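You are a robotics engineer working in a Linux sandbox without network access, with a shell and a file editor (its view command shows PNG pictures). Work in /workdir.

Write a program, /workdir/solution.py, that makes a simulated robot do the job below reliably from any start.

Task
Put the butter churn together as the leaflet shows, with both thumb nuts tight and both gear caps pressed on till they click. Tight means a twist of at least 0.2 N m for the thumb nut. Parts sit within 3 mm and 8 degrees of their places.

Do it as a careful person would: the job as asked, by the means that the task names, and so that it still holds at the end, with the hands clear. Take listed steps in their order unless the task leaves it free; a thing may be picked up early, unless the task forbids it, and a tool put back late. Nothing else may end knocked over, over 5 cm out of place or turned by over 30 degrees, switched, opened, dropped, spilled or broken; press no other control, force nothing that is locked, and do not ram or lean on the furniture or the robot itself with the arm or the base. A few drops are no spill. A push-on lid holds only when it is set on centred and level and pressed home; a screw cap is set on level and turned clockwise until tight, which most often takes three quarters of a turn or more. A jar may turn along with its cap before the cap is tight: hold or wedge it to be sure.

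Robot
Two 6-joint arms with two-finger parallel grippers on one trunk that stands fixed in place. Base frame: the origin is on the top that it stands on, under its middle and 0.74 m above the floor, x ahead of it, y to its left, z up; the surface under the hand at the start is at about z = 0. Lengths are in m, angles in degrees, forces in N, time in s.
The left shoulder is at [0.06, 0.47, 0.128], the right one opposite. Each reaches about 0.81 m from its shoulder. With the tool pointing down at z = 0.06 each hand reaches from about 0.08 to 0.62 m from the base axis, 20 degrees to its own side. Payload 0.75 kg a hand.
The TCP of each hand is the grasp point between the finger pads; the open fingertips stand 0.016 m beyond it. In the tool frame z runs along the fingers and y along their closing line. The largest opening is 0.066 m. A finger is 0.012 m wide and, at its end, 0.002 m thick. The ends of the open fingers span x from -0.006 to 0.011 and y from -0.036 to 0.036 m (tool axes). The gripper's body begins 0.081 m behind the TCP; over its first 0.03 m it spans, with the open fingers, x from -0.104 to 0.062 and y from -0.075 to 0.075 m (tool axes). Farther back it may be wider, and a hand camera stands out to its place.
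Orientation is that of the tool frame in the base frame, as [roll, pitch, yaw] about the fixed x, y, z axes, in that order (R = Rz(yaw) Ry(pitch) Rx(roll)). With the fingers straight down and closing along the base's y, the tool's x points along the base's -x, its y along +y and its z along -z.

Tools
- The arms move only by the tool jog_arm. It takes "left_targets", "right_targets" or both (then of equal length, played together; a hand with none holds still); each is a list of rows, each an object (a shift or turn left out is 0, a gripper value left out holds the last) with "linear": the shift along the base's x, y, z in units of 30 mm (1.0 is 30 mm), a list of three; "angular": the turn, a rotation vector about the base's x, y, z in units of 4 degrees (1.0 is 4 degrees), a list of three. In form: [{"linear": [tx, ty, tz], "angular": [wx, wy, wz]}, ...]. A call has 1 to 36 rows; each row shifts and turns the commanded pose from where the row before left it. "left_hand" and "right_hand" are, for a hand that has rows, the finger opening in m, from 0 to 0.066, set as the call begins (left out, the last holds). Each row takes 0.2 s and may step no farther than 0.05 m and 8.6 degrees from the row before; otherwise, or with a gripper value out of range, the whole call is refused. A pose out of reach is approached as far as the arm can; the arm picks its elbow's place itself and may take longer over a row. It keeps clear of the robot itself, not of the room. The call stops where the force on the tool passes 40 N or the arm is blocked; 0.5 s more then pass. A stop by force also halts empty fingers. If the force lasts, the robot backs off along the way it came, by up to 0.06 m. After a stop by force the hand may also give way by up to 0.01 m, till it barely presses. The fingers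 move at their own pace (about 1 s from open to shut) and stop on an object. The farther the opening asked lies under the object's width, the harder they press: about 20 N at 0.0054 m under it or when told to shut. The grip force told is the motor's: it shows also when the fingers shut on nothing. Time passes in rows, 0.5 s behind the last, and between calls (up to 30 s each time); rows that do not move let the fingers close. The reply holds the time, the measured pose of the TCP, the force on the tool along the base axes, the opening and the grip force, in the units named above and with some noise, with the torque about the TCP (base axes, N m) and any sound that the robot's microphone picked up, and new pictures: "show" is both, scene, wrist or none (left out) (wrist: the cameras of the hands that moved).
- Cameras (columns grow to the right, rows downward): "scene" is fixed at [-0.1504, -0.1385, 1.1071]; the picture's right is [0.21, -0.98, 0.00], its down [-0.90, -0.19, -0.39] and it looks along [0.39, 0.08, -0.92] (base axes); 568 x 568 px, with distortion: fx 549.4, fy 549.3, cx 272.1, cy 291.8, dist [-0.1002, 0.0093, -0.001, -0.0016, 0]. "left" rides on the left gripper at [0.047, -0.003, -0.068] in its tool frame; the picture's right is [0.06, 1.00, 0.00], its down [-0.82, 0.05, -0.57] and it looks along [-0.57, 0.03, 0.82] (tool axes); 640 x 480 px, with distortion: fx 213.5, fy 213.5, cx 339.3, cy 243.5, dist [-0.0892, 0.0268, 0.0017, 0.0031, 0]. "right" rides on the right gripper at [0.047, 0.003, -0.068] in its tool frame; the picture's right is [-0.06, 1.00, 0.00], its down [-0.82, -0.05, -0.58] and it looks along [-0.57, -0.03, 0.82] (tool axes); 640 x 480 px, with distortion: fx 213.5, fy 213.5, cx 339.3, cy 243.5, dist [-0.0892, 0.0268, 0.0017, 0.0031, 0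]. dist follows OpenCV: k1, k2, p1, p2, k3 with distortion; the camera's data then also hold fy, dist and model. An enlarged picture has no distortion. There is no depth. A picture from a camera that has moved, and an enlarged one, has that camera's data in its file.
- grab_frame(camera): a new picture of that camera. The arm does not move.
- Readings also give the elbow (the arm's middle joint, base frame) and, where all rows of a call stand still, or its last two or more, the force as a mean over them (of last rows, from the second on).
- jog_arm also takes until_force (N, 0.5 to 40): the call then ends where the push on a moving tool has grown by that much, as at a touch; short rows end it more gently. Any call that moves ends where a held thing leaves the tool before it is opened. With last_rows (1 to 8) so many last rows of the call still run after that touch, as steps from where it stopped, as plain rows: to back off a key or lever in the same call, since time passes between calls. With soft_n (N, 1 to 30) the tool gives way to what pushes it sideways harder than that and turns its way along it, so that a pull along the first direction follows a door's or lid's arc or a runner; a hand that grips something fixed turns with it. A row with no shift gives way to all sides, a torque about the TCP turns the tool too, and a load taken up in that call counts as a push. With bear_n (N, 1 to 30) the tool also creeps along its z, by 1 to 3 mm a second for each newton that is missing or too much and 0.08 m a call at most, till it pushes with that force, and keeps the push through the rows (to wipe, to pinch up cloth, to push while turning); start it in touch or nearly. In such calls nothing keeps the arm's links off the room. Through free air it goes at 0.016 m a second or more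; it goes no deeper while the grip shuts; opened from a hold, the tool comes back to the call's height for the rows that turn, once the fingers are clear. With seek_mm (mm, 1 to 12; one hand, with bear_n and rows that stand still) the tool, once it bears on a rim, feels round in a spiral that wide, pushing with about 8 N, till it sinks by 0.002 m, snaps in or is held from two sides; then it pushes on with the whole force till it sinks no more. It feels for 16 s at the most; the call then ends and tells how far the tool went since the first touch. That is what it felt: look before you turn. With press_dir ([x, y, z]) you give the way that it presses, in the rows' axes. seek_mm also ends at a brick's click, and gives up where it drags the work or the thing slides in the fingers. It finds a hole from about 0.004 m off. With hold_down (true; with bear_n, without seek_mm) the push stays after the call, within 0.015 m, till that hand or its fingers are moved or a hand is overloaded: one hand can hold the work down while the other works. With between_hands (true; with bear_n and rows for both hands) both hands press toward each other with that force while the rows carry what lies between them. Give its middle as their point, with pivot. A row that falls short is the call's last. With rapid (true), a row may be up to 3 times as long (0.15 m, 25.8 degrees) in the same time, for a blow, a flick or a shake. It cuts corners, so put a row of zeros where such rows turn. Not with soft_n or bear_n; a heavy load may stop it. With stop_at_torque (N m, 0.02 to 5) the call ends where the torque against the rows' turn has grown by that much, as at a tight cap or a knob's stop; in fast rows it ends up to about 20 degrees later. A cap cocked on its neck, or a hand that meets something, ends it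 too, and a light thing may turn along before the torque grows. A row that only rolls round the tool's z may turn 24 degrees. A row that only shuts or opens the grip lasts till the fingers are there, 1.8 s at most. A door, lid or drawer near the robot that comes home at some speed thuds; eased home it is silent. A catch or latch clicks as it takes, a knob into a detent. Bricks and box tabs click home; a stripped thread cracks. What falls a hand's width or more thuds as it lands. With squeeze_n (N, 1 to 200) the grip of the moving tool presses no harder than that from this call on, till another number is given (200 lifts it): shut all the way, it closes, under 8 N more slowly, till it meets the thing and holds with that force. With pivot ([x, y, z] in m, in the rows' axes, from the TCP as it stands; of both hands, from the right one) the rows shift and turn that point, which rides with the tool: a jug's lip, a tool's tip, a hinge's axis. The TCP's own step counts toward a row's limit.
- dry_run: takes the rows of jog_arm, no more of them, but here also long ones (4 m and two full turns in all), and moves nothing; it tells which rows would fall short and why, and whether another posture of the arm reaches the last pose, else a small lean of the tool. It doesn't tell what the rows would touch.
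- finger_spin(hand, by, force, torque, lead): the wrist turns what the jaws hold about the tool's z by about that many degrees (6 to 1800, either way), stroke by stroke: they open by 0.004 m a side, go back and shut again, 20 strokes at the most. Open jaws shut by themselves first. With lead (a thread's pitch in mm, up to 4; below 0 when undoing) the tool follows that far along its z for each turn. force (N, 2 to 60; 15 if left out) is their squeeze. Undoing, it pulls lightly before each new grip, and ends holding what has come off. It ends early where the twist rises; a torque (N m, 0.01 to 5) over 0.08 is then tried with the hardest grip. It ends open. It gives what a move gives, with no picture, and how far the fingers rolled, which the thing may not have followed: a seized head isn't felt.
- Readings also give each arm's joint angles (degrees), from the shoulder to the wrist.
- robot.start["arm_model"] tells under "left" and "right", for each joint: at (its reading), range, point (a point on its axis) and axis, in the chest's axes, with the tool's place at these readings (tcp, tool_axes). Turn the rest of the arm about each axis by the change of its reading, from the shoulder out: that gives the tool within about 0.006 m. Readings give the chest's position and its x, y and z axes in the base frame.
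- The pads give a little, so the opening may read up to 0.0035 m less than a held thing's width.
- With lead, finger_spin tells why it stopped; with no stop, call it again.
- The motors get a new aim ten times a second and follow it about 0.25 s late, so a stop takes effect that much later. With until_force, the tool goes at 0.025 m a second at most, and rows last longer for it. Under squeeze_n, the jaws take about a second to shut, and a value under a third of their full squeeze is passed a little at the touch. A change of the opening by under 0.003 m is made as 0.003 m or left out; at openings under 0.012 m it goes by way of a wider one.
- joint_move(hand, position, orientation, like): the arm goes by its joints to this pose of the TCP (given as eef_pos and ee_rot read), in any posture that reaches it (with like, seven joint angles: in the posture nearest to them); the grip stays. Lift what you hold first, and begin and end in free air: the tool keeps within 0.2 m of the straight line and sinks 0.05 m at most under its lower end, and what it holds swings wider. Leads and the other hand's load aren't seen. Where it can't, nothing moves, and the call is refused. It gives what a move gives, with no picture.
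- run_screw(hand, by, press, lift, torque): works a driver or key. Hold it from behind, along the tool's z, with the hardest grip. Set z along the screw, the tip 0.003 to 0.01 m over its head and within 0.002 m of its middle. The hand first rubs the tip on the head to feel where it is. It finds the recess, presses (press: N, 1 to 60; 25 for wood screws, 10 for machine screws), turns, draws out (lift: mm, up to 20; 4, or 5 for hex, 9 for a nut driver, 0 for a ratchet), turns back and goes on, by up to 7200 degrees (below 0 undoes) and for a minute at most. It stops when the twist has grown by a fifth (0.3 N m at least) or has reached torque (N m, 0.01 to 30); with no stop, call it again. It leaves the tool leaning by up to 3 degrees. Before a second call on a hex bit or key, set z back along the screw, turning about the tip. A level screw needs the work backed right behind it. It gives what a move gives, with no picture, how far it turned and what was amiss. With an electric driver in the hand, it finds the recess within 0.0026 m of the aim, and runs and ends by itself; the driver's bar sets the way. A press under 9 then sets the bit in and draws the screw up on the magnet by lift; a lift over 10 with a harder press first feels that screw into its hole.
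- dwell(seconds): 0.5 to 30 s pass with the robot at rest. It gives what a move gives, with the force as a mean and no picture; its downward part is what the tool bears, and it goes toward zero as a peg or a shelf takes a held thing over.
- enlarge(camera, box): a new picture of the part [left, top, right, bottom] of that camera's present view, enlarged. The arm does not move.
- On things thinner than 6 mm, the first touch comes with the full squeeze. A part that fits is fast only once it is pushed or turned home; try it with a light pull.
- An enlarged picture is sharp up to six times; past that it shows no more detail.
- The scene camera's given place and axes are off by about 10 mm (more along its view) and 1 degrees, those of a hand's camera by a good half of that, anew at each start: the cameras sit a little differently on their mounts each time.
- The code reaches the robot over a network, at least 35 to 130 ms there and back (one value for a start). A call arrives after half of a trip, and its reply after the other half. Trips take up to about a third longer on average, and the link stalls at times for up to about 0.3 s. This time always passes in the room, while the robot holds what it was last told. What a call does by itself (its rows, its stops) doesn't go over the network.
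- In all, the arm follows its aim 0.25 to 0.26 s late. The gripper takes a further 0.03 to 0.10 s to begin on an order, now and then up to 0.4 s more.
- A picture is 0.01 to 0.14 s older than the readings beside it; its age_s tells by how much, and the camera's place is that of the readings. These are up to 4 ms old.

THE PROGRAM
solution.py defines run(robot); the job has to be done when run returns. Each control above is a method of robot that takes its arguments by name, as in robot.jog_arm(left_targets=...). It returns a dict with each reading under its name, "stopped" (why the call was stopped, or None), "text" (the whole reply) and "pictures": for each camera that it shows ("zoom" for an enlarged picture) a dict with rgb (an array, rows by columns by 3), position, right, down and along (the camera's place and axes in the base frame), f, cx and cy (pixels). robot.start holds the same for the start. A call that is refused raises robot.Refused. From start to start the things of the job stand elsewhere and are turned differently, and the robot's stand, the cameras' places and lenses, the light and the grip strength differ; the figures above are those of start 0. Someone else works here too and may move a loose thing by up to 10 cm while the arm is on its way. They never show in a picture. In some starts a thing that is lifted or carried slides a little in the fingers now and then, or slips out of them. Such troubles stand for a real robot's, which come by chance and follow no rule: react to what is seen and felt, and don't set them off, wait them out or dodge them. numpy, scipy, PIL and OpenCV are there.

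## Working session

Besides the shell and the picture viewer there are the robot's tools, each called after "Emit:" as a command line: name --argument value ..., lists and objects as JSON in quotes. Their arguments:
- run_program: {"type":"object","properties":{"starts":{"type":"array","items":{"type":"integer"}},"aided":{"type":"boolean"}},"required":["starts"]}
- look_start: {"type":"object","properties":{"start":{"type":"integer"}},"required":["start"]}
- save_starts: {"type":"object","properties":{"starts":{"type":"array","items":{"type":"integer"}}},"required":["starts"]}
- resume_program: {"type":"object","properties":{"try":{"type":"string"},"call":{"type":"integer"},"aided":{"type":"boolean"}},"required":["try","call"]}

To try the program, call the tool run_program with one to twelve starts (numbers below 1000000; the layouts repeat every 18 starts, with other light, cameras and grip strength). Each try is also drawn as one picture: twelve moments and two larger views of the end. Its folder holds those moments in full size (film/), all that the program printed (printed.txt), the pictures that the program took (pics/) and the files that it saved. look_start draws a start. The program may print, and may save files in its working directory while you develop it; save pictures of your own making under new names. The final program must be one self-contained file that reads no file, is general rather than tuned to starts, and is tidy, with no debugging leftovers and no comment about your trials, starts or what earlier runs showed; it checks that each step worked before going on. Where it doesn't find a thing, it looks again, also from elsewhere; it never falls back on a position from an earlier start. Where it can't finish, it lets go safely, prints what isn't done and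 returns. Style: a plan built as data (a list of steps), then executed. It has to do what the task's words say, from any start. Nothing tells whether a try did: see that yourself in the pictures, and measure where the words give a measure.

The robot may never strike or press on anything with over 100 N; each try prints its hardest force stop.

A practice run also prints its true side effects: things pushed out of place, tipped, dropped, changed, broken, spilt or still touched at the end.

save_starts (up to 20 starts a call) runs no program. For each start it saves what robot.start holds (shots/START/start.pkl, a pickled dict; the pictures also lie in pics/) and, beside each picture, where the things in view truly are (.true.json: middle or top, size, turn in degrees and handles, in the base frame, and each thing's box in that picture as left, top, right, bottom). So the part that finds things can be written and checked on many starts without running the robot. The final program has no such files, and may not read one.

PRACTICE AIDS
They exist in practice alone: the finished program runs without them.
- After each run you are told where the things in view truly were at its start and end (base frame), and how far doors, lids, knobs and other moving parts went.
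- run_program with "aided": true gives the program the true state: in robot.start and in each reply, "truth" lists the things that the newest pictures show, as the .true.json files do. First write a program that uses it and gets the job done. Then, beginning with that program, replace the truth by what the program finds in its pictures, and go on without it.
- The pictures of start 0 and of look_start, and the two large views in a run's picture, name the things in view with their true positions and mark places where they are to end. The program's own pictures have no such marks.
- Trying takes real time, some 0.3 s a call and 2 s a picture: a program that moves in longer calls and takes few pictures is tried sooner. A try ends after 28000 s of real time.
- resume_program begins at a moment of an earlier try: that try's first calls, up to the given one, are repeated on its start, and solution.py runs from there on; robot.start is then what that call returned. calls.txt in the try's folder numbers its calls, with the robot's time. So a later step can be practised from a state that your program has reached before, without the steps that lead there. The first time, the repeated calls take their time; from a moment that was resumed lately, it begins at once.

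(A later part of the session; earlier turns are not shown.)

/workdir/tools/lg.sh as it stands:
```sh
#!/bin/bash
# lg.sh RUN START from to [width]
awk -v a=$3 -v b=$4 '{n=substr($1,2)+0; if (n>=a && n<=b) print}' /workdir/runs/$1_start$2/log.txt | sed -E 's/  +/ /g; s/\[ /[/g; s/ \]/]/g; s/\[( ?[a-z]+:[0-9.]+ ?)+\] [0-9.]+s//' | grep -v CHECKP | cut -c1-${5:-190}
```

```bash
cd /workdir; tools/lg.sh 035 55 95 480 215 | grep -v "fit churn\|fit fitted\|fingers \(left\|right\)\|calib\|STEP\|loose" | cut -c1-200 | head -90
```

```text
[95 140s] sink -1.5 False in 9: off [-0.5 -2.2 -0.1] F [0.7 -1.7 8.9] rot [-0.8 -0.3 0.1] open 6.6 behind 8.8
[103 147s] INSPECT shaft height 0.4 miss [-0.1 0. 0.4] TRUE [325. -51. 91.] foot 26 yaw -173 tilt 0 TRUE [325. -51. 72.] foot 0 yaw -86 tilt 0
[103 147s] ## done: stand the shaft in the jar's bearing
[103 147s] WAY paddle [209. 180. 9.] left cost 19.5 jaws 40 pick az -160 slant 10 slack 35 | end az -39 slant 20 slack 15 at [326. -52. 77.] 1.2s
[108 158s] WAY paddle [208. 178. 20.] left cost 18.1 jaws 40 pick az -160 slant 9 slack 38 | end az -39 slant 20 slack 15 at [326. -52. 77.] 1.0s
[115 167s] approach 22.2 in 6: off [0.2 -0. 23.5] F [-0.4 -0.5 1.5] rot [-0.3 -0.2 0.1] open 39.9
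[119 170s] sink -0.2 True in 4: off [0.4 -0.1 0.2] F [1.2 -0.5 1.2] rot [0.2 0.2 -0.2] open 39.9 behind 0.5
[122 173s] load paddle s=0.63 n=114 d= [-0.1 0.8 2.5 -2.9 6.9 -0.1] mid [209.5 179.6 21.8] yaw -24 tilt 5 open 23.5 grip 32.1 TRUE [206. 178. 22.] foot 5 yaw 67 tilt 5 
[123 174s] ## setback (slide a paddle onto the shaft): the paddle sits askew in the fingers
[126 179s] load paddle s=0.74 n=114 d= [-0. -0.1 0. -0.6 0.3 -0.] mid [169.1 36.8 55.2] yaw 60 tilt 2 open 23.5 grip 32.1 TRUE [168. 35. 56.] foot 42 yaw 151 tilt 3 
[133 185s] approach 24.0 in 7: off [0.3 0.5 23.3] F [-0.9 0.1 1.] rot [-0.2 0.1 -0.] open 23.5
[138 189s] sink 6.0 True in 5: off [1. 0.4 6.2] F [-0.1 0. 1.] rot [0.1 0.1 0.1] open 23.5 behind 1.0
[141 191s] sink -8.0 False in 3: off [0.9 -0.4 0.2] F [0.6 3.3 12.2] rot [-0.3 0. -0.] open 23.5 behind 3.4
[146 195s] WAY paddle [281. 298. 21.] left cost 19.0 jaws 40 pick az -45 slant 19 slack 42 | end az 141 slant 20 slack 16 at [326. -52. 77.] 1.0s
[153 203s] WAY paddle [278. 300. 23.] left cost 18.9 jaws 40 pick az -45 slant 21 slack 17 | end az -39 slant 20 slack 15 at [326. -52. 77.] 1.0s
[159 213s] approach 13.3 in 5: off [0.4 -0. 13.7] F [0. -0.3 1.7] rot [-0.2 -0.2 -0.2] open 39.9
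[162 216s] sink -0.2 True in 3: off [0. 0.1 -1.] F [0.2 0. 1.2] rot [0.1 0.2 -0.1] open 39.9 behind 0.5
[165 218s] load paddle s=0.71 n=117 d= [-1.7 1.8 1. -0.3 -0.5 0.1] mid [276.3 302.4 23.2] yaw 0 tilt 1 open 24.1 grip 32.2 TRUE [274. 302. 23.] foot 12 yaw -89 tilt 0 
[168 224s] load paddle s=0.71 n=113 d= [0.8 -0.8 -0.4 -2.3 -2.5 0.2] mid [327. -45.8 189.8] yaw 6 tilt 4 open 23.5 grip 31.7 TRUE [328. -46. 190.] foot 175 yaw -84 tilt 3 
[174 230s] load paddle s=0.70 n=110 d= [0.7 -0.6 -0.2 -1.7 -1.6 0.1] mid [315.5 -34.2 195.2] yaw 6 tilt 3 open 23.1 grip 32.1 TRUE [316. -34. 195.] foot 182 yaw -83 tilt 2 
[174 230s] ## setback (slide a paddle onto the shaft): the paddle has tipped in the fingers
[177 235s] load paddle s=0.65 n=111 d= [-0. -0.1 0. -0.4 -0.1 -0.1] mid [278. 301.8 70.] yaw -0 tilt 1 open 23.1 grip 32.0 TRUE [276. 301. 70.] foot 58 yaw -90 tilt 1 
[184 241s] approach 24.0 in 7: off [0.2 -0.7 24.4] F [0.9 -0.2 1.3] rot [0.1 -0.1 -0.2] open 23.1
[189 245s] sink 6.0 True in 5: off [0.5 -0.1 5.5] F [-0.2 0.1 0.9] rot [0.2 0. 0.] open 23.1 behind 0.2
[192 248s] sink -8.0 False in 3: off [1.3 -0.9 0.6] F [-4.5 4.3 16.8] rot [-0.3 -0.2 -0.1] open 23.1 behind 3.7
[195 252s] WAY paddle [166. 34. 11.] right cost 11.6 jaws 40 pick az 15 slant 10 slack 22 | end az 52 slant 10 slack 26 at [324. -51. 64.] 0.4s
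[201 268s] WAY paddle [164. 33. 11.] right cost 11.5 jaws 40 pick az 105 slant 10 slack 26 | end az 52 slant 10 slack 26 at [324. -51. 64.] 0.3s
[209 279s] approach 13.3 in 7: off [0.3 -0.2 14.] F [0.3 -0.7 1.4] rot [0. -0. 0.2] open 39.9
[212 282s] sink -0.2 True in 3: off [0.4 -0.1 -0.8] F [0.2 0.7 1.5] rot [-0.1 -0.1 0.] open 39.9 behind 0.0
[215 284s] load paddle s=0.53 n=112 d= [1.3 -1.1 0.3 0.3 0.5 -0.8] mid [164.9 31.2 11.5] yaw -31 tilt 1 open 23.1 grip 32.5 TRUE [165. 34. 11.] foot 0 yaw 149 tilt 0 
[218 289s] load paddle s=0.59 n=112 d= [-0.1 0.2 0.1 0.5 0.4 0.5] mid [326.6 -40.4 200.9] yaw -82 tilt 3 open 23.1 grip 32.4 TRUE [328. -37. 200.] foot 187 yaw 98 tilt 2 
[224 295s] load paddle s=0.56 n=112 d= [0. 0. -0.1 0. -0.1 0.] mid [326.6 -51.8 188.5] yaw -84 tilt 0 open 23.1 grip 31.8 TRUE [328. -49. 188.] foot 176 yaw 97 tilt 1 
[229 299s] approach 110.0 in 5: off [-0.5 -0.5 110.6] F [-0.6 -1.6 -0.8] rot [-0.2 0.1 0.] open 23.1
[235 304s] sink 102.0 True in 6: off [-0.3 -0. 102.4] F [1.9 2.6 0.7] rot [0.1 0. 0.1] open 23.1 behind 2.0
[263 326s] sink 14.0 True in 28: off [0. 0.2 13.9] F [0.2 0.8 1.4] rot [-0.1 0.1 -0.] open 23.0 behind 1.0
[264 327s] square? shaft 2.5 load 2.5
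[264 327s] SQUARE load yaw 2.5 F [0.4 1.3 0.]
[271 335s] INSPECT paddle height -0.0 miss [-0.1 0.8 -0.] TRUE [325. -52. 61.] foot 50 yaw 97 tilt 0 TRUE [325. -51. 72.] foot 0 yaw -86 tilt 0
[271 335s] ## done: slide a paddle onto the shaft
[271 335s] WAY spacer [329. 93. 8.] left cost 19.4 jaws 40 pick az 91 slant 16 slack 31 | end az 97 slant 20 slack 16 at [324. -55. 84.] 3.9s
[277 355s] WAY spacer [330. 93. 13.] left cost 27.6 jaws 40 pick az 69 slant 17 slack 22 | end az 157 slant 40 slack 23 at [324. -55. 96.] 13.5s
[284 379s] approach 20.4 in 6: off [0. 0.9 20.3] F [-1.3 1.1 -0.3] rot [0.1 -0.1 0.] open 39.9
[288 382s] sink -0.2 True in 4: off [0.1 -0.9 -0.4] F [0.4 -0.6 1.5] rot [-0.1 -0.1 0.] open 39.9 behind 2.0
[291 385s] load spacer s=0.69 n=113 d= [-0.6 -0. 0.5 1. 0.4 -0.] mid [328.3 93.6 13.4] yaw 3 tilt 38 open 22.6 grip 32.6 TRUE [327. 95. 12.] foot 0 yaw 2 tilt 39 
[295 398s] load spacer s=0.65 n=113 d= [-0. 0.1 -0.1 -0.1 0.3 -0.] mid [327.4 -58.2 200.1] yaw 98 tilt 3 open 22.6 grip 32.5 TRUE [326. -57. 198.] foot 191 yaw 96 tilt 3 
[301 404s] load spacer s=0.65 n=113 d= [-0. 0.1 0. 0.2 0. -0.] mid [332. -46.9 196.9] yaw 96 tilt 1 open 22.6 grip 32.2 TRUE [331. -46. 195.] foot 188 yaw 95 tilt 1 
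[307 409s] approach 88.0 in 6: off [-0.4 -0.3 87.6] F [-1.3 0.4 -0.3] rot [-0. -0.1 -0.2] open 22.6
[312 413s] sink 80.0 True in 5: off [-0.4 -0.5 79.8] F [-0.6 -0.9 1.4] rot [0.1 0.1 0.2] open 22.6 behind 1.2
[328 426s] sink 24.0 True in 16: off [0.2 0.5 22.9] F [0.5 -1.1 1.2] rot [0.2 0. 0.1] open 22.6 behind 0.3
[336 434s] INSPECT spacer height 0.3 miss [-1. -0.3 0.3] TRUE [324. -52. 79.] foot 72 yaw 112 tilt 0 TRUE [325. -51. 72.] foot 0 yaw -86 tilt 0
[336 434s] ## done: slide the spacer onto the shaft
[338 434s] WAY paddle [279. 299. 24.] left cost 15.7 jaws 40 pick az -45 slant 19 slack 41 | end az 140 slant 20 slack 16 at [326. -52. 87.] 0.3s
[345 446s] WAY paddle [278. 300. 23.] left cost 15.7 jaws 40 pick az -44 slant 19 slack 41 | end az 140 slant 20 slack 16 at [326. -52. 87.] 0.2s
[351 455s] approach 13.3 in 5: off [0.7 -0.1 13.7] F [0.5 -1.1 1.] rot [-0. -0.1 -0.] open 40.6
[354 458s] sink -0.2 True in 3: off [0.6 -0. -1.1] F [-0.1 -0.9 1.2] rot [-0.1 -0.1 -0.1] open 40.6 behind 0.0
[357 460s] load paddle s=0.82 n=123 d= [1.6 -1. 0.2 -0. -0.5 -0.1] mid [278.2 300.6 23.5] yaw 1 tilt 1 open 25.7 grip 31.8 TRUE [276. 299. 23.] foot 12 yaw -89 tilt 0 
[360 469s] load paddle s=0.60 n=120 d= [-1.1 1.1 -0.4 2.8 3.1 -0.] mid [330.6 -56.4 192.7] yaw -174 tilt 1 open 24.7 grip 31.7 TRUE [330. -55. 192.] foot 179 yaw 96 tilt 2 
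[366 477s] load paddle s=0.69 n=113 d= [-2.2 2.3 -0.9 5.1 4.8 -0.4] mid [322.3 -35.5 196.5] yaw -173 tilt 7 open 23.0 grip 31.6 TRUE [321. -35. 196.] foot 176 yaw 98 tilt 8 
[366 477s] ## setback (slide the other paddle onto the shaft): the paddle has tipped in the fingers
[369 486s] load paddle s=0.71 n=112 d= [-0.2 0.2 -0.1 0.7 0.5 0.3] mid [273.4 303.2 72.2] yaw 1 tilt 3 open 23.0 grip 32.1 TRUE [272. 302. 72.] foot 57 yaw -89 tilt 4 
[375 491s] approach 24.0 in 6: off [-0.2 0.4 24.1] F [0.7 -0.1 0.2] rot [-0. 0.1 0.] open 23.0
[380 495s] sink 6.0 True in 5: off [0.1 0.1 5.5] F [0.9 0.8 0.8] rot [-0.1 -0. 0.] open 23.0 behind 0.4
[383 497s] sink -8.0 False in 3: off [0.8 0.8 -0.1] F [-2.1 2.8 12.] rot [0. -0.3 0.] open 23.0 behind 3.5
[388 502s] WAY paddle [279. 301. 23.] left cost 16.6 jaws 40 pick az -44 slant 21 slack 16 | end az -38 slant 20 slack 14 at [326. -53. 86.] 0.2s
[396 510s] WAY paddle [278. 303. 23.] left cost 16.6 jaws 40 pick az -43 slant 21 slack 16 | end az -38 slant 20 slack 14 at [326. -53. 86.] 0.2s
[401 517s] approach 13.4 in 4: off [-0.2 -0.1 13.9] F [-0.2 0.1 2.6] rot [0.2 0.1 -0.1] open 39.9
[404 520s] sink -0.2 True in 3: off [-0.4 -1.2 -0.9] F [-0.3 -0.7 1.] rot [-0.6 -0.1 0.2] open 39.9 behind 0.6
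[407 522s] load paddle s=0.69 n=117 d= [-2.4 0.6 1. -0.4 -0.3 0.4] mid [275.9 303.9 23.1] yaw 2 tilt 1 open 24.3 grip 32.1 TRUE [273. 303. 23.] foot 12 yaw -88 tilt 0 
[410 528s] load paddle s=0.69 n=115 d= [1. -0.9 -0.3 -2.7 -3.3 0.4] mid [328.8 -44.7 191.5] yaw 8 tilt 4 open 23.5 grip 32.2 TRUE [330. -45. 191.] foot 176 yaw -82 tilt 4 
[416 534s] load paddle s=0.69 n=111 d= [0.7 -0.8 -0.2 -2.1 -1.6 -0.2] mid [317.4 -34.1 194.8] yaw 5 tilt 3 open 23.1 grip 31.7 TRUE [318. -35. 195.] foot 182 yaw -85 tilt 2 
[416 534s] ## setback (slide the other paddle onto the shaft): the paddle has tipped in the fingers
[419 539s] load paddle s=0.64 n=111 d= [0. -0.1 -0.1 -0.1 -0.2 0.] mid [277.9 303.5 70.4] yaw 1 tilt 1 open 23.1 grip 32.0 TRUE [275. 303. 70.] foot 59 yaw -88 tilt 0 
[425 544s] approach 24.0 in 6: off [0.4 0.6 23.9] F [1. 1.6 1.] rot [0. -0.3 0.1] open 23.1
[430 548s] sink 6.0 True in 5: off [0.1 0.5 4.9] F [0.3 -1.3 1.3] rot [-0.1 -0.4 -0.1] open 23.1 behind 0.1
[433 550s] sink -8.0 False in 3: off [1.3 -0.5 0.9] F [-4.2 4.2 17.6] rot [-0.1 -0.4 -0.1] open 23.1 behind 4.9
[436 554s] WAY paddle [280. 302. 24.] left cost 15.6 jaws 40 pick az 47 slant 21 slack 34 | end az -40 slant 20 slack 15 at [324. -52. 86.] 0.2s
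[442 563s] WAY paddle [279. 303. 23.] left cost 15.6 jaws 40 pick az 47 slant 21 slack 35 | end az -40 slant 20 slack 15 at [324. -52. 86.] 0.2s
[448 571s] approach 13.3 in 5: off [-1.1 0.4 13.] F [0. 0.9 0.2] rot [0.3 0.3 0.1] open 39.9
[451 574s] sink -0.2 True in 3: off [-1.2 -0.8 -0.7] F [-0.2 -0.7 1.1] rot [-0.1 0.1 -0.4] open 39.9 behind 0.6
[454 576s] load paddle s=0.69 n=117 d= [-2.9 -2.2 0.4 -0.1 0. -0.1] mid [277.2 300.9 22.9] yaw 2 tilt 1 open 24.0 grip 32.0 TRUE [275. 301. 23.] foot 12 yaw -87 tilt 0 
[457 583s] load paddle s=0.67 n=116 d= [0.5 0.7 -0.2 2.3 -1.7 0.4] mid [321.6 -47.9 192.2] yaw -85 tilt 1 open 23.5 grip 31.9 TRUE [322. -48. 192.] foot 180 yaw -175 tilt 1 
[463 589s] load paddle s=0.70 n=110 d= [1.2 1. -0.3 2.3 -2.7 -0.3] mid [316.2 -34.6 195.4] yaw -85 tilt 4 open 23.0 grip 32.0 TRUE [317. -35. 195.] foot 181 yaw -175 tilt 3 
[463 589s] ## setback (slide the other paddle onto the shaft): the paddle has tipped in the fingers
[466 596s] load paddle s=0.77 n=110 d= [0.1 -0. -0.1 0.3 -0.5 -0.1] mid [277.1 306.3 70.7] yaw 2 tilt 2 open 23.0 grip 32.1 TRUE [275. 307. 71.] foot 58 yaw -87 tilt 2 
[473 602s] approach 24.0 in 7: off [-0.7 0.1 24.] F [0.2 -0.9 0.6] rot [-0.2 0.1 -0.2] open 23.0
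[478 606s] sink 6.0 True in 5: off [0.6 -0.1 5.9] F [0.5 0.9 0.8] rot [-0. -0.1 0.4] open 23.0 behind 0.4
```

```bash
cd /workdir && wc -l src/*.py && cat src/75_ways.py
```

```text
   115 src/00_head.py
   184 src/10_shape.py
   213 src/20_view.py
   179 src/30_parts.py
   279 src/40_arm.py
   136 src/50_calibrate.py
   167 src/60_scene.py
   231 src/70_measure.py
   232 src/72_search.py
   175 src/75_ways.py
   203 src/80_hands.py
   271 src/85_steps.py
    90 src/90_job.py
  2475 total


# ---------------------------------------------------------------- choosing arm and grip

LEANS = (0, 10, -10, 20, -20, 30, -30, 40, -40, 50, -50, 60, -60, 75, -75, 90, -90, 110, -110, 135, -135)
STEEPEST = 56


@dataclass
class Way:
    """How a part is to be carried: `grip` is its pose in the tool frame, `end` where it is let go.
    That is its seat if the way is `direct`, or else a spot where it can be taken anew."""

    cost: float = np.inf
    arm: Arm = None
    grip: np.ndarray = None
    jaws: float = 0.0
    end: np.ndarray = None
    direct: bool = False


def slant(tool):
    return angle_between(tool[:3, 2], -Z)


def laid(kind, spot, axes):
    """The part with those axes, resting on that spot."""
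    x, y, _ = apply(axes, kind.middle)
    return pose(spot) @ shift(-x, -y, -apply(axes, kind.hull.corners)[:, 2].min()) @ axes


class Planner:
    """Weighs the ways to take a part and to put it somewhere."""

    def __init__(self, scene, thing):
        self.scene, self.thing, self.kind = scene, thing, thing.kind
        self.obstacles = scene.obstacles(thing)
        self.known = {}

    def strain(self, arm, tool, rise, jaws):
        """What it costs to come down to that pose from `rise` mm above: little where the arm is far
        from its limits and from all obstacles."""
        key = (arm.name, rise, jaws, *np.round(tool[:3] * [20, 20, 20, 1]).ravel())
            tools = tool, shift(z=rise) @ tool
            slack = min(map(arm.slack, tools))
            body = min(self.scene.body_room(arm, end, self.obstacles) for end in tools) if slack > 2 else 0
            tips = self.scene.room(fingers(round(jaws)), tool, self.obstacles) if body > 3 else -np.inf
            self.known[key] = np.inf if tips < -1.5 else (
                25 / (slack - 1.5) + 30 / (body - 2) + 3 / max(tips, 0.8) + 10 * max(0.8 - tips, 0)
                + np.abs(arm.angles(tool)[[3, 5]]) @ [1 / 60, 1 / 120] + (slant(tool) / 20) ** 2)

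    def best_pose(self, tools, rise, jaws):
        """The arm that gets to one of those poses most easily, and that pose."""
        options = [(self.strain(arm, tool, rise, jaws) + gap(arm.tool, tool) / 150, arm, tool)
                   for arm, tool in product(self.scene.arms, tools)]
        for cost, arm, tool in sorted(options, key=lambda option: option[0])[:20]:
            if cost < np.inf and arm.reaches(tool):
                return arm, tool
        raise Setback(f"no hand gets to the {self.kind.name}")

    def best_end(self, arm, grip, ends):
        """The cheapest of the ends, which come as cost, place and height of the approach."""
        back = inverse(grip)
        options = [(cost + self.strain(arm, end @ back, rise, self.kind.width + 8), end) for cost, end, rise in ends
                   if slant(end @ back) < STEEPEST or self.kind is SHAFT]
        return min(options, key=lambda option: option[0], default=(np.inf, None))

    def holds(self, start):
        """The tool poses that pinch the part in that place, each with a cost for how it leans against
        the part's axis. The fingertips are kept off the ground, and off what a tilted part leans on."""
        kind = self.kind
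        tips = np.vstack(finger_points(FINGER_EDGE[1:4], kind.width))
        tilted = start is self.thing.place and self.thing.tilt > 8
        offsets = [(0, 0), (3, 0), (-2, 0), (0, 2.5), (3, 2.5)] if tilted else [(0, 0)]
        for lean, azimuth, (along, up) in product(LEANS, kind.azimuths, offsets):
            point = kind.grip + (along + 3 * np.sin(np.radians(abs(lean))) * (abs(lean) < 60)) * Z
            point[2] = point[2] if abs(lean) <= 90 else kind.height - point[2]
            tool = start @ upright(point, azimuth, lean) @ pose(-PAD)
            if slant(tool) < STEEPEST and (abs(lean) > 45 or not along and not up):
                corners = apply(tool, tips)
                lift = max(up, 1.2 - np.min(corners[:, 2] - self.scene.ground(corners)))
                if lift < apply(start, point)[2] - corners[:, 2].min() - 2.3:
                    yield min(abs(lean) / 20, 3) ** 2 + 2 * (lean < 0) + abs(along) / 2 + up, shift(z=lift) @ tool

    def best_way(self, start, ends_for, limit=np.inf):
        """The cheapest way from that place to one of the ends that a grip allows."""
        scene, kind, best = self.scene, self.kind, Way(limit)
        own = placed(start, kind.balls)
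        holds = sorted(self.holds(start), key=lambda hold: hold[0] + (slant(hold[1]) / 20) ** 2)
        for (cost, tool), arm in product(holds, scene.arms):
            if start is self.thing.place:
                cost += 2 * (self.thing.seen_by not in (arm, None)) + scene.doubt(kind, arm, tool)
            if cost + (slant(tool) / 20) ** 2 + 3 > best.cost:
                continue
            strain, jaws = min((self.strain(arm, tool, 40, kind.width + play) + 30 / play, kind.width + play)
                               for play in (16, 9))
            clears = (scene.room(fingers(round(jaws)), shift(z=up) @ tool, own) > 0.8 for up in (0, 6, 14))
            if cost + strain + 2 < best.cost and all(clears):
                grip = inverse(tool) @ start
                last, end = self.best_end(arm, grip, ends_for(grip))
                total = cost + strain + last
                if total < best.cost and all(map(arm.reaches, (tool, shift(z=40) @ tool, end @ inverse(grip)))):
                    best = Way(total, arm, grip, jaws, end)
        return best

    def spots(self, seat):
        """Bare places on the table or a board, those best for a change of grip first."""
        scene, radius = self.scene, np.clip(self.kind.radius, self.kind.height / 2, 75)
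        sides = [place[1, 3] for place in scene.boards.values()]
        points = Map((120, min(sides) - 60), (420, max(sides) + 60), 15).points.reshape(-1, 2)
        points = np.c_[points, scene.ground(np.c_[points, 0 * points[:, 0]])]
        girth = self.obstacles[:, 3] + np.clip(self.obstacles[:, 2] - 30, 0, 100) * 0.4
        free = np.array([np.min(np.linalg.norm(self.obstacles[:, :2] - point[:2], axis=1) - girth) for point in points])

        def effort(place, extra):
            """How far an arm has to reach out to serve both each of the points and that place."""
            shoulders = np.array([arm.linkage.shoulder[:2] for arm in scene.arms])
            to_points = np.linalg.norm(points[:, None, :2] - shoulders, axis=2)
            to_place = np.linalg.norm(place[:2] - shoulders, axis=1) + extra
            return np.maximum(to_points, np.maximum(to_place, 520)).min(1)

        rating = (effort(self.thing.middle, 0) + 2 * effort(seat[:3, 3], 30)
                  - np.minimum(free - radius, 45) + 0.05 * np.linalg.norm(points - self.thing.middle, axis=1))
        rating[(free < radius + 14) | (points[:, 2] > BOARD_HEIGHT)] = np.inf
        while np.isfinite(rating.min()):
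            spot = points[rating.argmin()]
            rating[np.linalg.norm(points - spot, axis=1) < 40] = np.inf
            yield spot

    def rests(self, spot, seat):
        """How the part may wait on that spot, the best way first: turned as on its seat, or lying
        with its top toward the nearer shoulder, from where a hand can stand it up."""
        standing, lying = turn(Z, heading(seat)), swing(Z, self.scene.homeward(spot))
        if self.kind is SHAFT:
            return [lying]
        return [standing, lying] if self.thing.tilt > 35 else [standing]

    def ends_on(self, spot, rest, grip):
        """Ways to set the part down so that it comes to that rest; it may be tipped a little as it
        is let go, and turned otherwise."""
        kind, closing, lying = self.kind, inverse(grip)[:3, 1], rest[2, 2] < 0.5
        tips = (0, 14, -14) if lying and kind is not SHAFT else (0, 14, -14, 28, -28)
        for angle, tip in product((90, -90) if lying else (0,), tips):
            if slant(turn(closing, angle + tip) @ inverse(grip)) < STEEPEST:
                for spin in range(0, 360, 15):
                    settled = turn(Z, spin) @ turn(closing, angle)
                    askew = twist(settled, rest) if kind.period == 360 else angle_between(settled[:3, 2], rest[:3, 2])
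                    if askew < 40 or kind is SHAFT or not lying:
                        yield (tip / 10) ** 2 + (askew / 30) ** 2, laid(kind, spot, settled @ turn(closing, tip)), 30

    def ends_anyhow(self, spot, seat, grip):
        """Ways to be rid of the part on that spot: at a rest if the grip allows it, or else as it hangs."""
        for rest in self.rests(spot, seat):
            yield from self.ends_on(spot, rest, grip)
        for azimuth in range(0, 360, 30):
            yield 40, laid(self.kind, spot, pose(axes=upright(spot, azimuth) @ grip)), 30

    def plan(self, seat):
        """The best way to the seat, or to a rest from which the remainder is easier."""
        start, place = self.thing.place, seat.place(self.scene)
        best = self.best_way(start, lambda grip: seat.ends(place))
        best.direct, total = True, best.cost
        for spot in islice(self.spots(place), 4 if best.cost > 18 else 0):
            ends_for, remainder = lambda grip: seat.ends(place), 0
            for rest in self.rests(spot, place):
                onward = self.best_way(laid(self.kind, spot, rest), ends_for, total - remainder - 13)
                if not onward.arm:
                    break
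                ends_for, remainder = partial(self.ends_on, spot, rest), remainder + onward.cost + 8
                first = self.best_way(start, ends_for, total - remainder)
                if first.arm:
                    best, total = first, first.cost + remainder
        return best
```

```bash
cd /workdir && cat src/85_steps.py
```

```text
# ---------------------------------------------------------------- putting a part on

SHAFT_PLAY, SEEMS_DOWN = 5, 3.8


@dataclass(eq=False)
class Seat:
    """The place of a part, `at` a point of its host. The part meets its guide `entry` mm above that
    and may be let go up to `drop` mm above it, to slide home by its weight. Till it is fastened it
    may stand `proud` by so many mm."""

    kind: Kind
    host: Kind
    at: tuple
    entry: float
    drop: float = 0
    proud: float = 5

    def place(self, scene):
        """The seat, on the plumb line through the guide's mouth."""
        host = scene.fitted(self.host)[0].place
        spin = heading(host) + (meshing(scene) if self.kind is WHEEL else 0)
        return pose(apply(host, self.at + self.entry * Z) - self.entry * Z) @ turn(Z, spin)

    def ends(self, place):
        return [(drop / 8, shift(z=drop) @ place @ turn(Z, spin), self.entry + 10 - drop)
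                for spin in range(0, 360, self.kind.period or 15) for drop in {0, self.drop / 2, self.drop}]


def meshing(scene):
    """By how many degrees the crank wheel has to be turned on the lid to mesh with the small gear."""
    gear, lid = (heading(scene.fitted(kind)[0].place) for kind in (GEAR, LID))
    return -wrapped(gear - lid, GEAR.ripple) * WHEEL.ripple / GEAR.ripple


def measure_guide(scene, arm, seat, hover):
    """Measures the churn, and the part that bears the guide, by close looks at the guide's mouth."""
    stand, host = scene.fitted(STAND)[0], scene.fitted(seat.host)[0]
    mouth = apply(seat.place(scene), (seat.entry - 5) * Z)
    views = stereo(scene, arm, hover, churn_shape(scene), stand.place, [mouth], 32)
    measure_churn(scene, views, 0.3, 8)
    if host is not stand:
        prior = firmness(0.4, 0.3, 1, 5) if host.kind is SHAFT else firmness(0.6, 0.3, 0.2, 0.3)
        host.place = measure_fitted(scene, views, host, [host.place], prior, 2).place


def bring(scene, arm, seat):
    """Brings the held part above its guide and measures both. Gives the part's turn on its seat,
    and the height above the seat at which it may be let go."""
    thing, place = arm.load, seat.place(scene)
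    cost, end = Planner(scene, thing).best_end(arm, thing.grip, seat.ends(place))
    if cost == np.inf:
        raise Setback(f"the {thing.kind.name} sits askew in the fingers")
    within = inverse(place) @ end
    spin, drop = pose(axes=within), within[2, 3]
    stand = scene.fitted(STAND)[0]

    def hover_at(height):
        tool = seat.place(scene) @ spin @ inverse(thing.grip)
        tool = arm.raised(tool, tool[2, 3] + height)
        scene.travel(arm, tool)
        return tool

    if thing.kind is SHAFT:
        hover = hover_at(STUD_TOP + 10 - place[2, 3])
        measure_churn(scene, stereo(scene, arm, hover, STAND.shape, stand.place, [stand.middle], 100), 2, 15)
    hover = hover_at(seat.entry + 28)
    measure_load(arm)
    if thing.kind is not LID:
        measure_guide(scene, arm, seat, hover)
    hover_at(seat.entry + 28)
    return spin, drop


def square_up(scene, arm):
    """Turns the held part, and with it the shaft, square to the stand. The turn goes on by the
    play between the two and comes back."""
    shaft, tool, part = scene.fitted(SHAFT)[0], arm.tool, arm.tool @ arm.load.grip
    square = heading(scene.fitted(STAND)[0].place)
    askew, own = (wrapped(heading(place) - square, 90) for place in (shaft.place, part))
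    if max(abs(askew), abs(own)) > 2.5:
        for beyond in np.sign(askew) * SHAFT_PLAY * np.array([1, 1, 0, 0]):
            arm.go(pose(part[:3, 3]) @ turn(Z, -own - beyond) @ pose(-part[:3, 3]) @ tool, 2)
        shaft.place = shaft.place @ turn(Z, -askew)


def lower(scene, arm, seat):
    """Lowers the held part on its guide. Where it catches, it is wiggled, or lifted a little and
    tried again a shade to the side."""
    kind = seat.kind
    spin, drop = bring(scene, arm, seat)
    place, height = seat.place(scene) @ spin, seat.entry + 4
    offsets = (0, 0), (0, 0), *polar(1.1, np.array([0, 120, 240])), *polar(1.8, np.array([60, 180, 300]))
    for offset, phase in zip(offsets, (0, 1.5, -1.5, 3, -3, 4.5, -4.5, 0)):
        if not measure_load(arm):
            raise Setback(f"the {kind.name} cannot be made out in the fingers")
        descent = Descent(arm, shift(*offset) @ place @ turn(Z, phase * (kind is WHEEL)) @ inverse(arm.load.grip))
        slack = min(arm.slack(shift(z=level) @ descent.goal) for level in (height, drop))
        if slack < 0 or angle_between(arm.tool[:3, 2], descent.goal[:3, 2]) > 12:
            raise Setback(f"the {kind.name} has tipped in the fingers")
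        descent.approach(height, 0.7)
        descent.sink(max(height - 8, drop), 2)
        for degrees in (0, 7, 14) if kind.period == 90 else (0,):
            if degrees:
                descent.wiggle(place[:3, 3], degrees)
            if descent.sink(drop or -1.5, 3.5) or descent.height < drop + seat.proud:
                descent.ease()
                if kind in (PADDLE, GEAR):
                    square_up(scene, arm)
                if kind in (LID, WHEEL) and measure_load(arm) and arm.load.tilt > 7:
                    raise Setback(f"the {kind.name} has caught and tipped in the fingers")
                return
        height = descent.height + 3
        descent.ease(9)
    raise Setback(f"the {kind.name} does not go on")


def inspect(scene, arm, seat, thing):
    """Looks at the part. Gives its height above its seat, which is endless if it is not on its
    guide, and its place."""
    kind, stand = thing.kind, scene.fitted(STAND)[0]

    def home():
        place = seat.place(scene)
        return place @ turn(Z, heading(inverse(place) @ thing.place))

    views = stereo(scene, arm, arm.raised(arm.tool, churn_top(scene) + 35), kind.shape, home(),
                   [apply(home(), kind.middle)], max(1.15 * kind.size + 10, 35))
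    overview = arm.picture(apply(stand.place, 100 * Z), 110)
    measure_churn(scene, [overview, *views], 2, 10, [] if thing.fitted else [(kind.shape, home())])
    heights = np.linspace(0, seat.entry, 2 + int(seat.entry / 8))
    guesses = [guess for height in heights for guess in spun(kind, shift(z=height) @ home())]
    found = measure_fitted(scene, views, thing, guesses, firmness(1.5, 5, 2, 5), 0)
    miss, tilt = difference(home(), found.place), angle_between(found.place[:3, 2], Z)
    guided = found.score > 0.3 and np.linalg.norm(miss[:2]) < 2.8 and tilt < 6 and miss[2] > -4
    return miss[2] if guided else np.inf, found.place


def check(scene, seat, arm=None):
    """Makes sure that the part is on its guide, if need be by a second look from another side.
    Tells whether it is all the way down."""
    thing = scene.seated[seat]
    for _ in range(2):
        if arm is None:
            point = np.r_[seat.place(scene)[:2, 3], churn_top(scene) + 45]
            tools = [tool for tool in overlooking(point) if all(twist(tool, other.tool) > 35 for other in scene.arms)]
            arm, hover = Planner(scene, thing).best_pose(tools, 0, 66)
            scene.travel(arm, hover, 66)
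        height, place = inspect(scene, arm, seat, thing)
        if height < seat.proud:
            down = height < SEEMS_DOWN
            thing.place = pose(place[:3, 3] - down * height * Z) @ turn(Z, heading(place))
            thing.fitted, thing.seen_by = True, arm
            return down
        arm = None
    thing.place, thing.fitted, thing.seen_by = place, False, None
    del scene.seated[seat]
    raise Setback(f"the {thing.kind.name} is not on its seat")


def put_on(scene, seat):
    """Takes a part, puts it on its guide and sees that it has gone down."""
    if seat in scene.seated:
        return check(scene, seat)
    if not scene.loose(seat.kind):
        raise Lost(f"no {seat.kind.name} is to be seen")
    arm = fetch(scene, seat)
    thing, clicks = arm.load, arm.clicks
    try:
        lower(scene, arm, seat)
    except Lost:
        if arm.load or np.linalg.norm((thing.place - seat.place(scene))[:2, 3]) > 12:
            raise
    scene.seated[seat] = thing
    let_go(arm, max(churn_top(scene), apply(thing.place, seat.kind.height * Z)[2]) + 35)
    thing.clicked = arm.clicks > clicks
    check(scene, seat, arm)
    scene.misses.clear()


# ---------------------------------------------------------------- fastening

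def come_above(scene, seat, tools, jaws):
    """Brings the handiest arm above one of the tool poses, which are given from the part's origin.
    Gives the descent to that pose."""
    thing = scene.seated[seat]
    arm, tool = Planner(scene, thing).best_pose([pose(thing.place[:3, 3]) @ tool for tool in tools], 30, jaws)
    tool = pose(-thing.place[:3, 3]) @ tool
    if thing.seen_by is not arm:
        scene.travel(arm, pose(thing.place[:3, 3] + 30 * Z) @ tool, 50)
        check(scene, seat, arm)
    scene.travel(arm, pose(thing.place[:3, 3] + 25 * Z) @ tool, jaws)
    thing.seen_by = None
    return Descent(arm, pose(thing.place[:3, 3]) @ tool)


NUT_PINCH, WRIST_END, PROOF_STROKE, LAST_STROKE = 20 * Z, 166, 36, 20
FIRST_TWIST, PROOF_TWISTS = 0.15, (0.28, 0.28, 0.27, 0.26, 0.25, 0.24, 0.23, 0.22, 0.21, 0.21)


def pinch_nut(scene, arm, nut, firmly):
    """Winds the open hand back well above the lid, centres it on the nut by sight and shuts it. The
    nut is on the wrist's axis or, to be held firmly, in the middle of the pads."""
    arm.grip(NUT.width + 12)
    arm.go(pose(nut.place[:3, 3] + NUT_PINCH + 5 * Z, arm.tool), 10)
    arm.roll(-WRIST_END - arm.spin, 22)
    view = arm.picture(nut.middle, 30)
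    found = best_fit([view], NUT.shape, spun(NUT, nut.place), firmness(3, 1.5, 0.5, 8), 10)
    if found.score < 0.4:
        raise Setback("the thumb nut is not to be seen between the fingers")
    move_churn(scene, shift(*(found.place - nut.place)[:2, 3]) @ scene.fitted(STAND)[0].place)
    nut.place = pose(found.place[:3, 3]) @ turn(Z, heading(found.place))
    tool = upright(nut.place[:3, 3] + NUT_PINCH, heading(arm.tool @ turn(Y, 180)))
    arm.settle(tool @ shift(x=-PAD[0] if firmly else -0.5), 1.2)
    arm.grip(0)
    if abs(arm.opening - NUT.width) > 5:
        raise Setback("the fingers did not shut on the thumb nut")


def tighten(scene, seat):
    """Runs the nut down in long strokes, which also draw the stand back to where it stood. Once the
    nut resists, it gets short slow strokes, till it has twice taken more than the twist that makes
    it tight; less is asked each time that the fingers slip. Two last strokes without a stop give
    it all the twist that the fingers can."""
    tools = [upright(NUT_PINCH, azimuth) for azimuth in range(-180, 180, 30)]
    descent = come_above(scene, seat, tools, NUT.width + 12)
    arm, nut, home = descent.arm, scene.seated[seat], descent.goal
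    descent.approach(12, 1.5)
    descent.sink(1, 6)
    asked, proofs, resists = list(PROOF_TWISTS), 0, False
    for stroke in range(30):
        if proofs == 2 or not asked:
            break
        pinch_nut(scene, arm, nut, resists)
        if resists:
            resists = arm.roll(PROOF_STROKE, 2, stop_at_torque=asked.pop(0))
            proofs += resists
        else:
            way = np.r_[limited((home - nut.place)[:2, 3], 4), -1 if stroke else -5]
            resists = arm.roll(WRIST_END - arm.spin, 10, way, stop_at_torque=FIRST_TWIST)
    for _ in range(2):
        pinch_nut(scene, arm, nut, True)
        arm.roll(LAST_STROKE, 2)
    let_go(arm, churn_top(scene) + 35)
    if not check(scene, seat, arm):
        raise Setback("the thumb nut is not yet down")
    if not proofs:
        raise Doubt("the thumb nut was not felt to be tight")


def press(scene, seat):
    """Presses on the cap with the shut fingertips, harder each time, till it clicks."""
    tools = [upright(CAP.height * Z, azimuth, lean) @ pose(-FINGERTIP)
             for azimuth in range(-180, 180, 15) for lean in (0, 10, 20)]
    descent = come_above(scene, seat, tools, 0)
    arm, cap, clicks = descent.arm, scene.seated[seat], descent.arm.clicks
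    descent.approach(4, 0.8)
    if descent.sink(-seat.proud, patience=6):
        raise Setback("the fingertips did not meet the gear cap")
    for force in (13, 18) if cap.clicked else (13, 18, 24):
        if arm.clicks == clicks:
            arm.hold(15, bear_n=force, press_dir=[0, 0, -1])
    arm.back_off()
    let_go(arm, churn_top(scene) + 35)
    cap.clicked |= arm.clicks > clicks
    arm.grip(40)
    check(scene, seat, arm)
    if not cap.clicked:
        raise Doubt("the gear cap was not heard to click")
```

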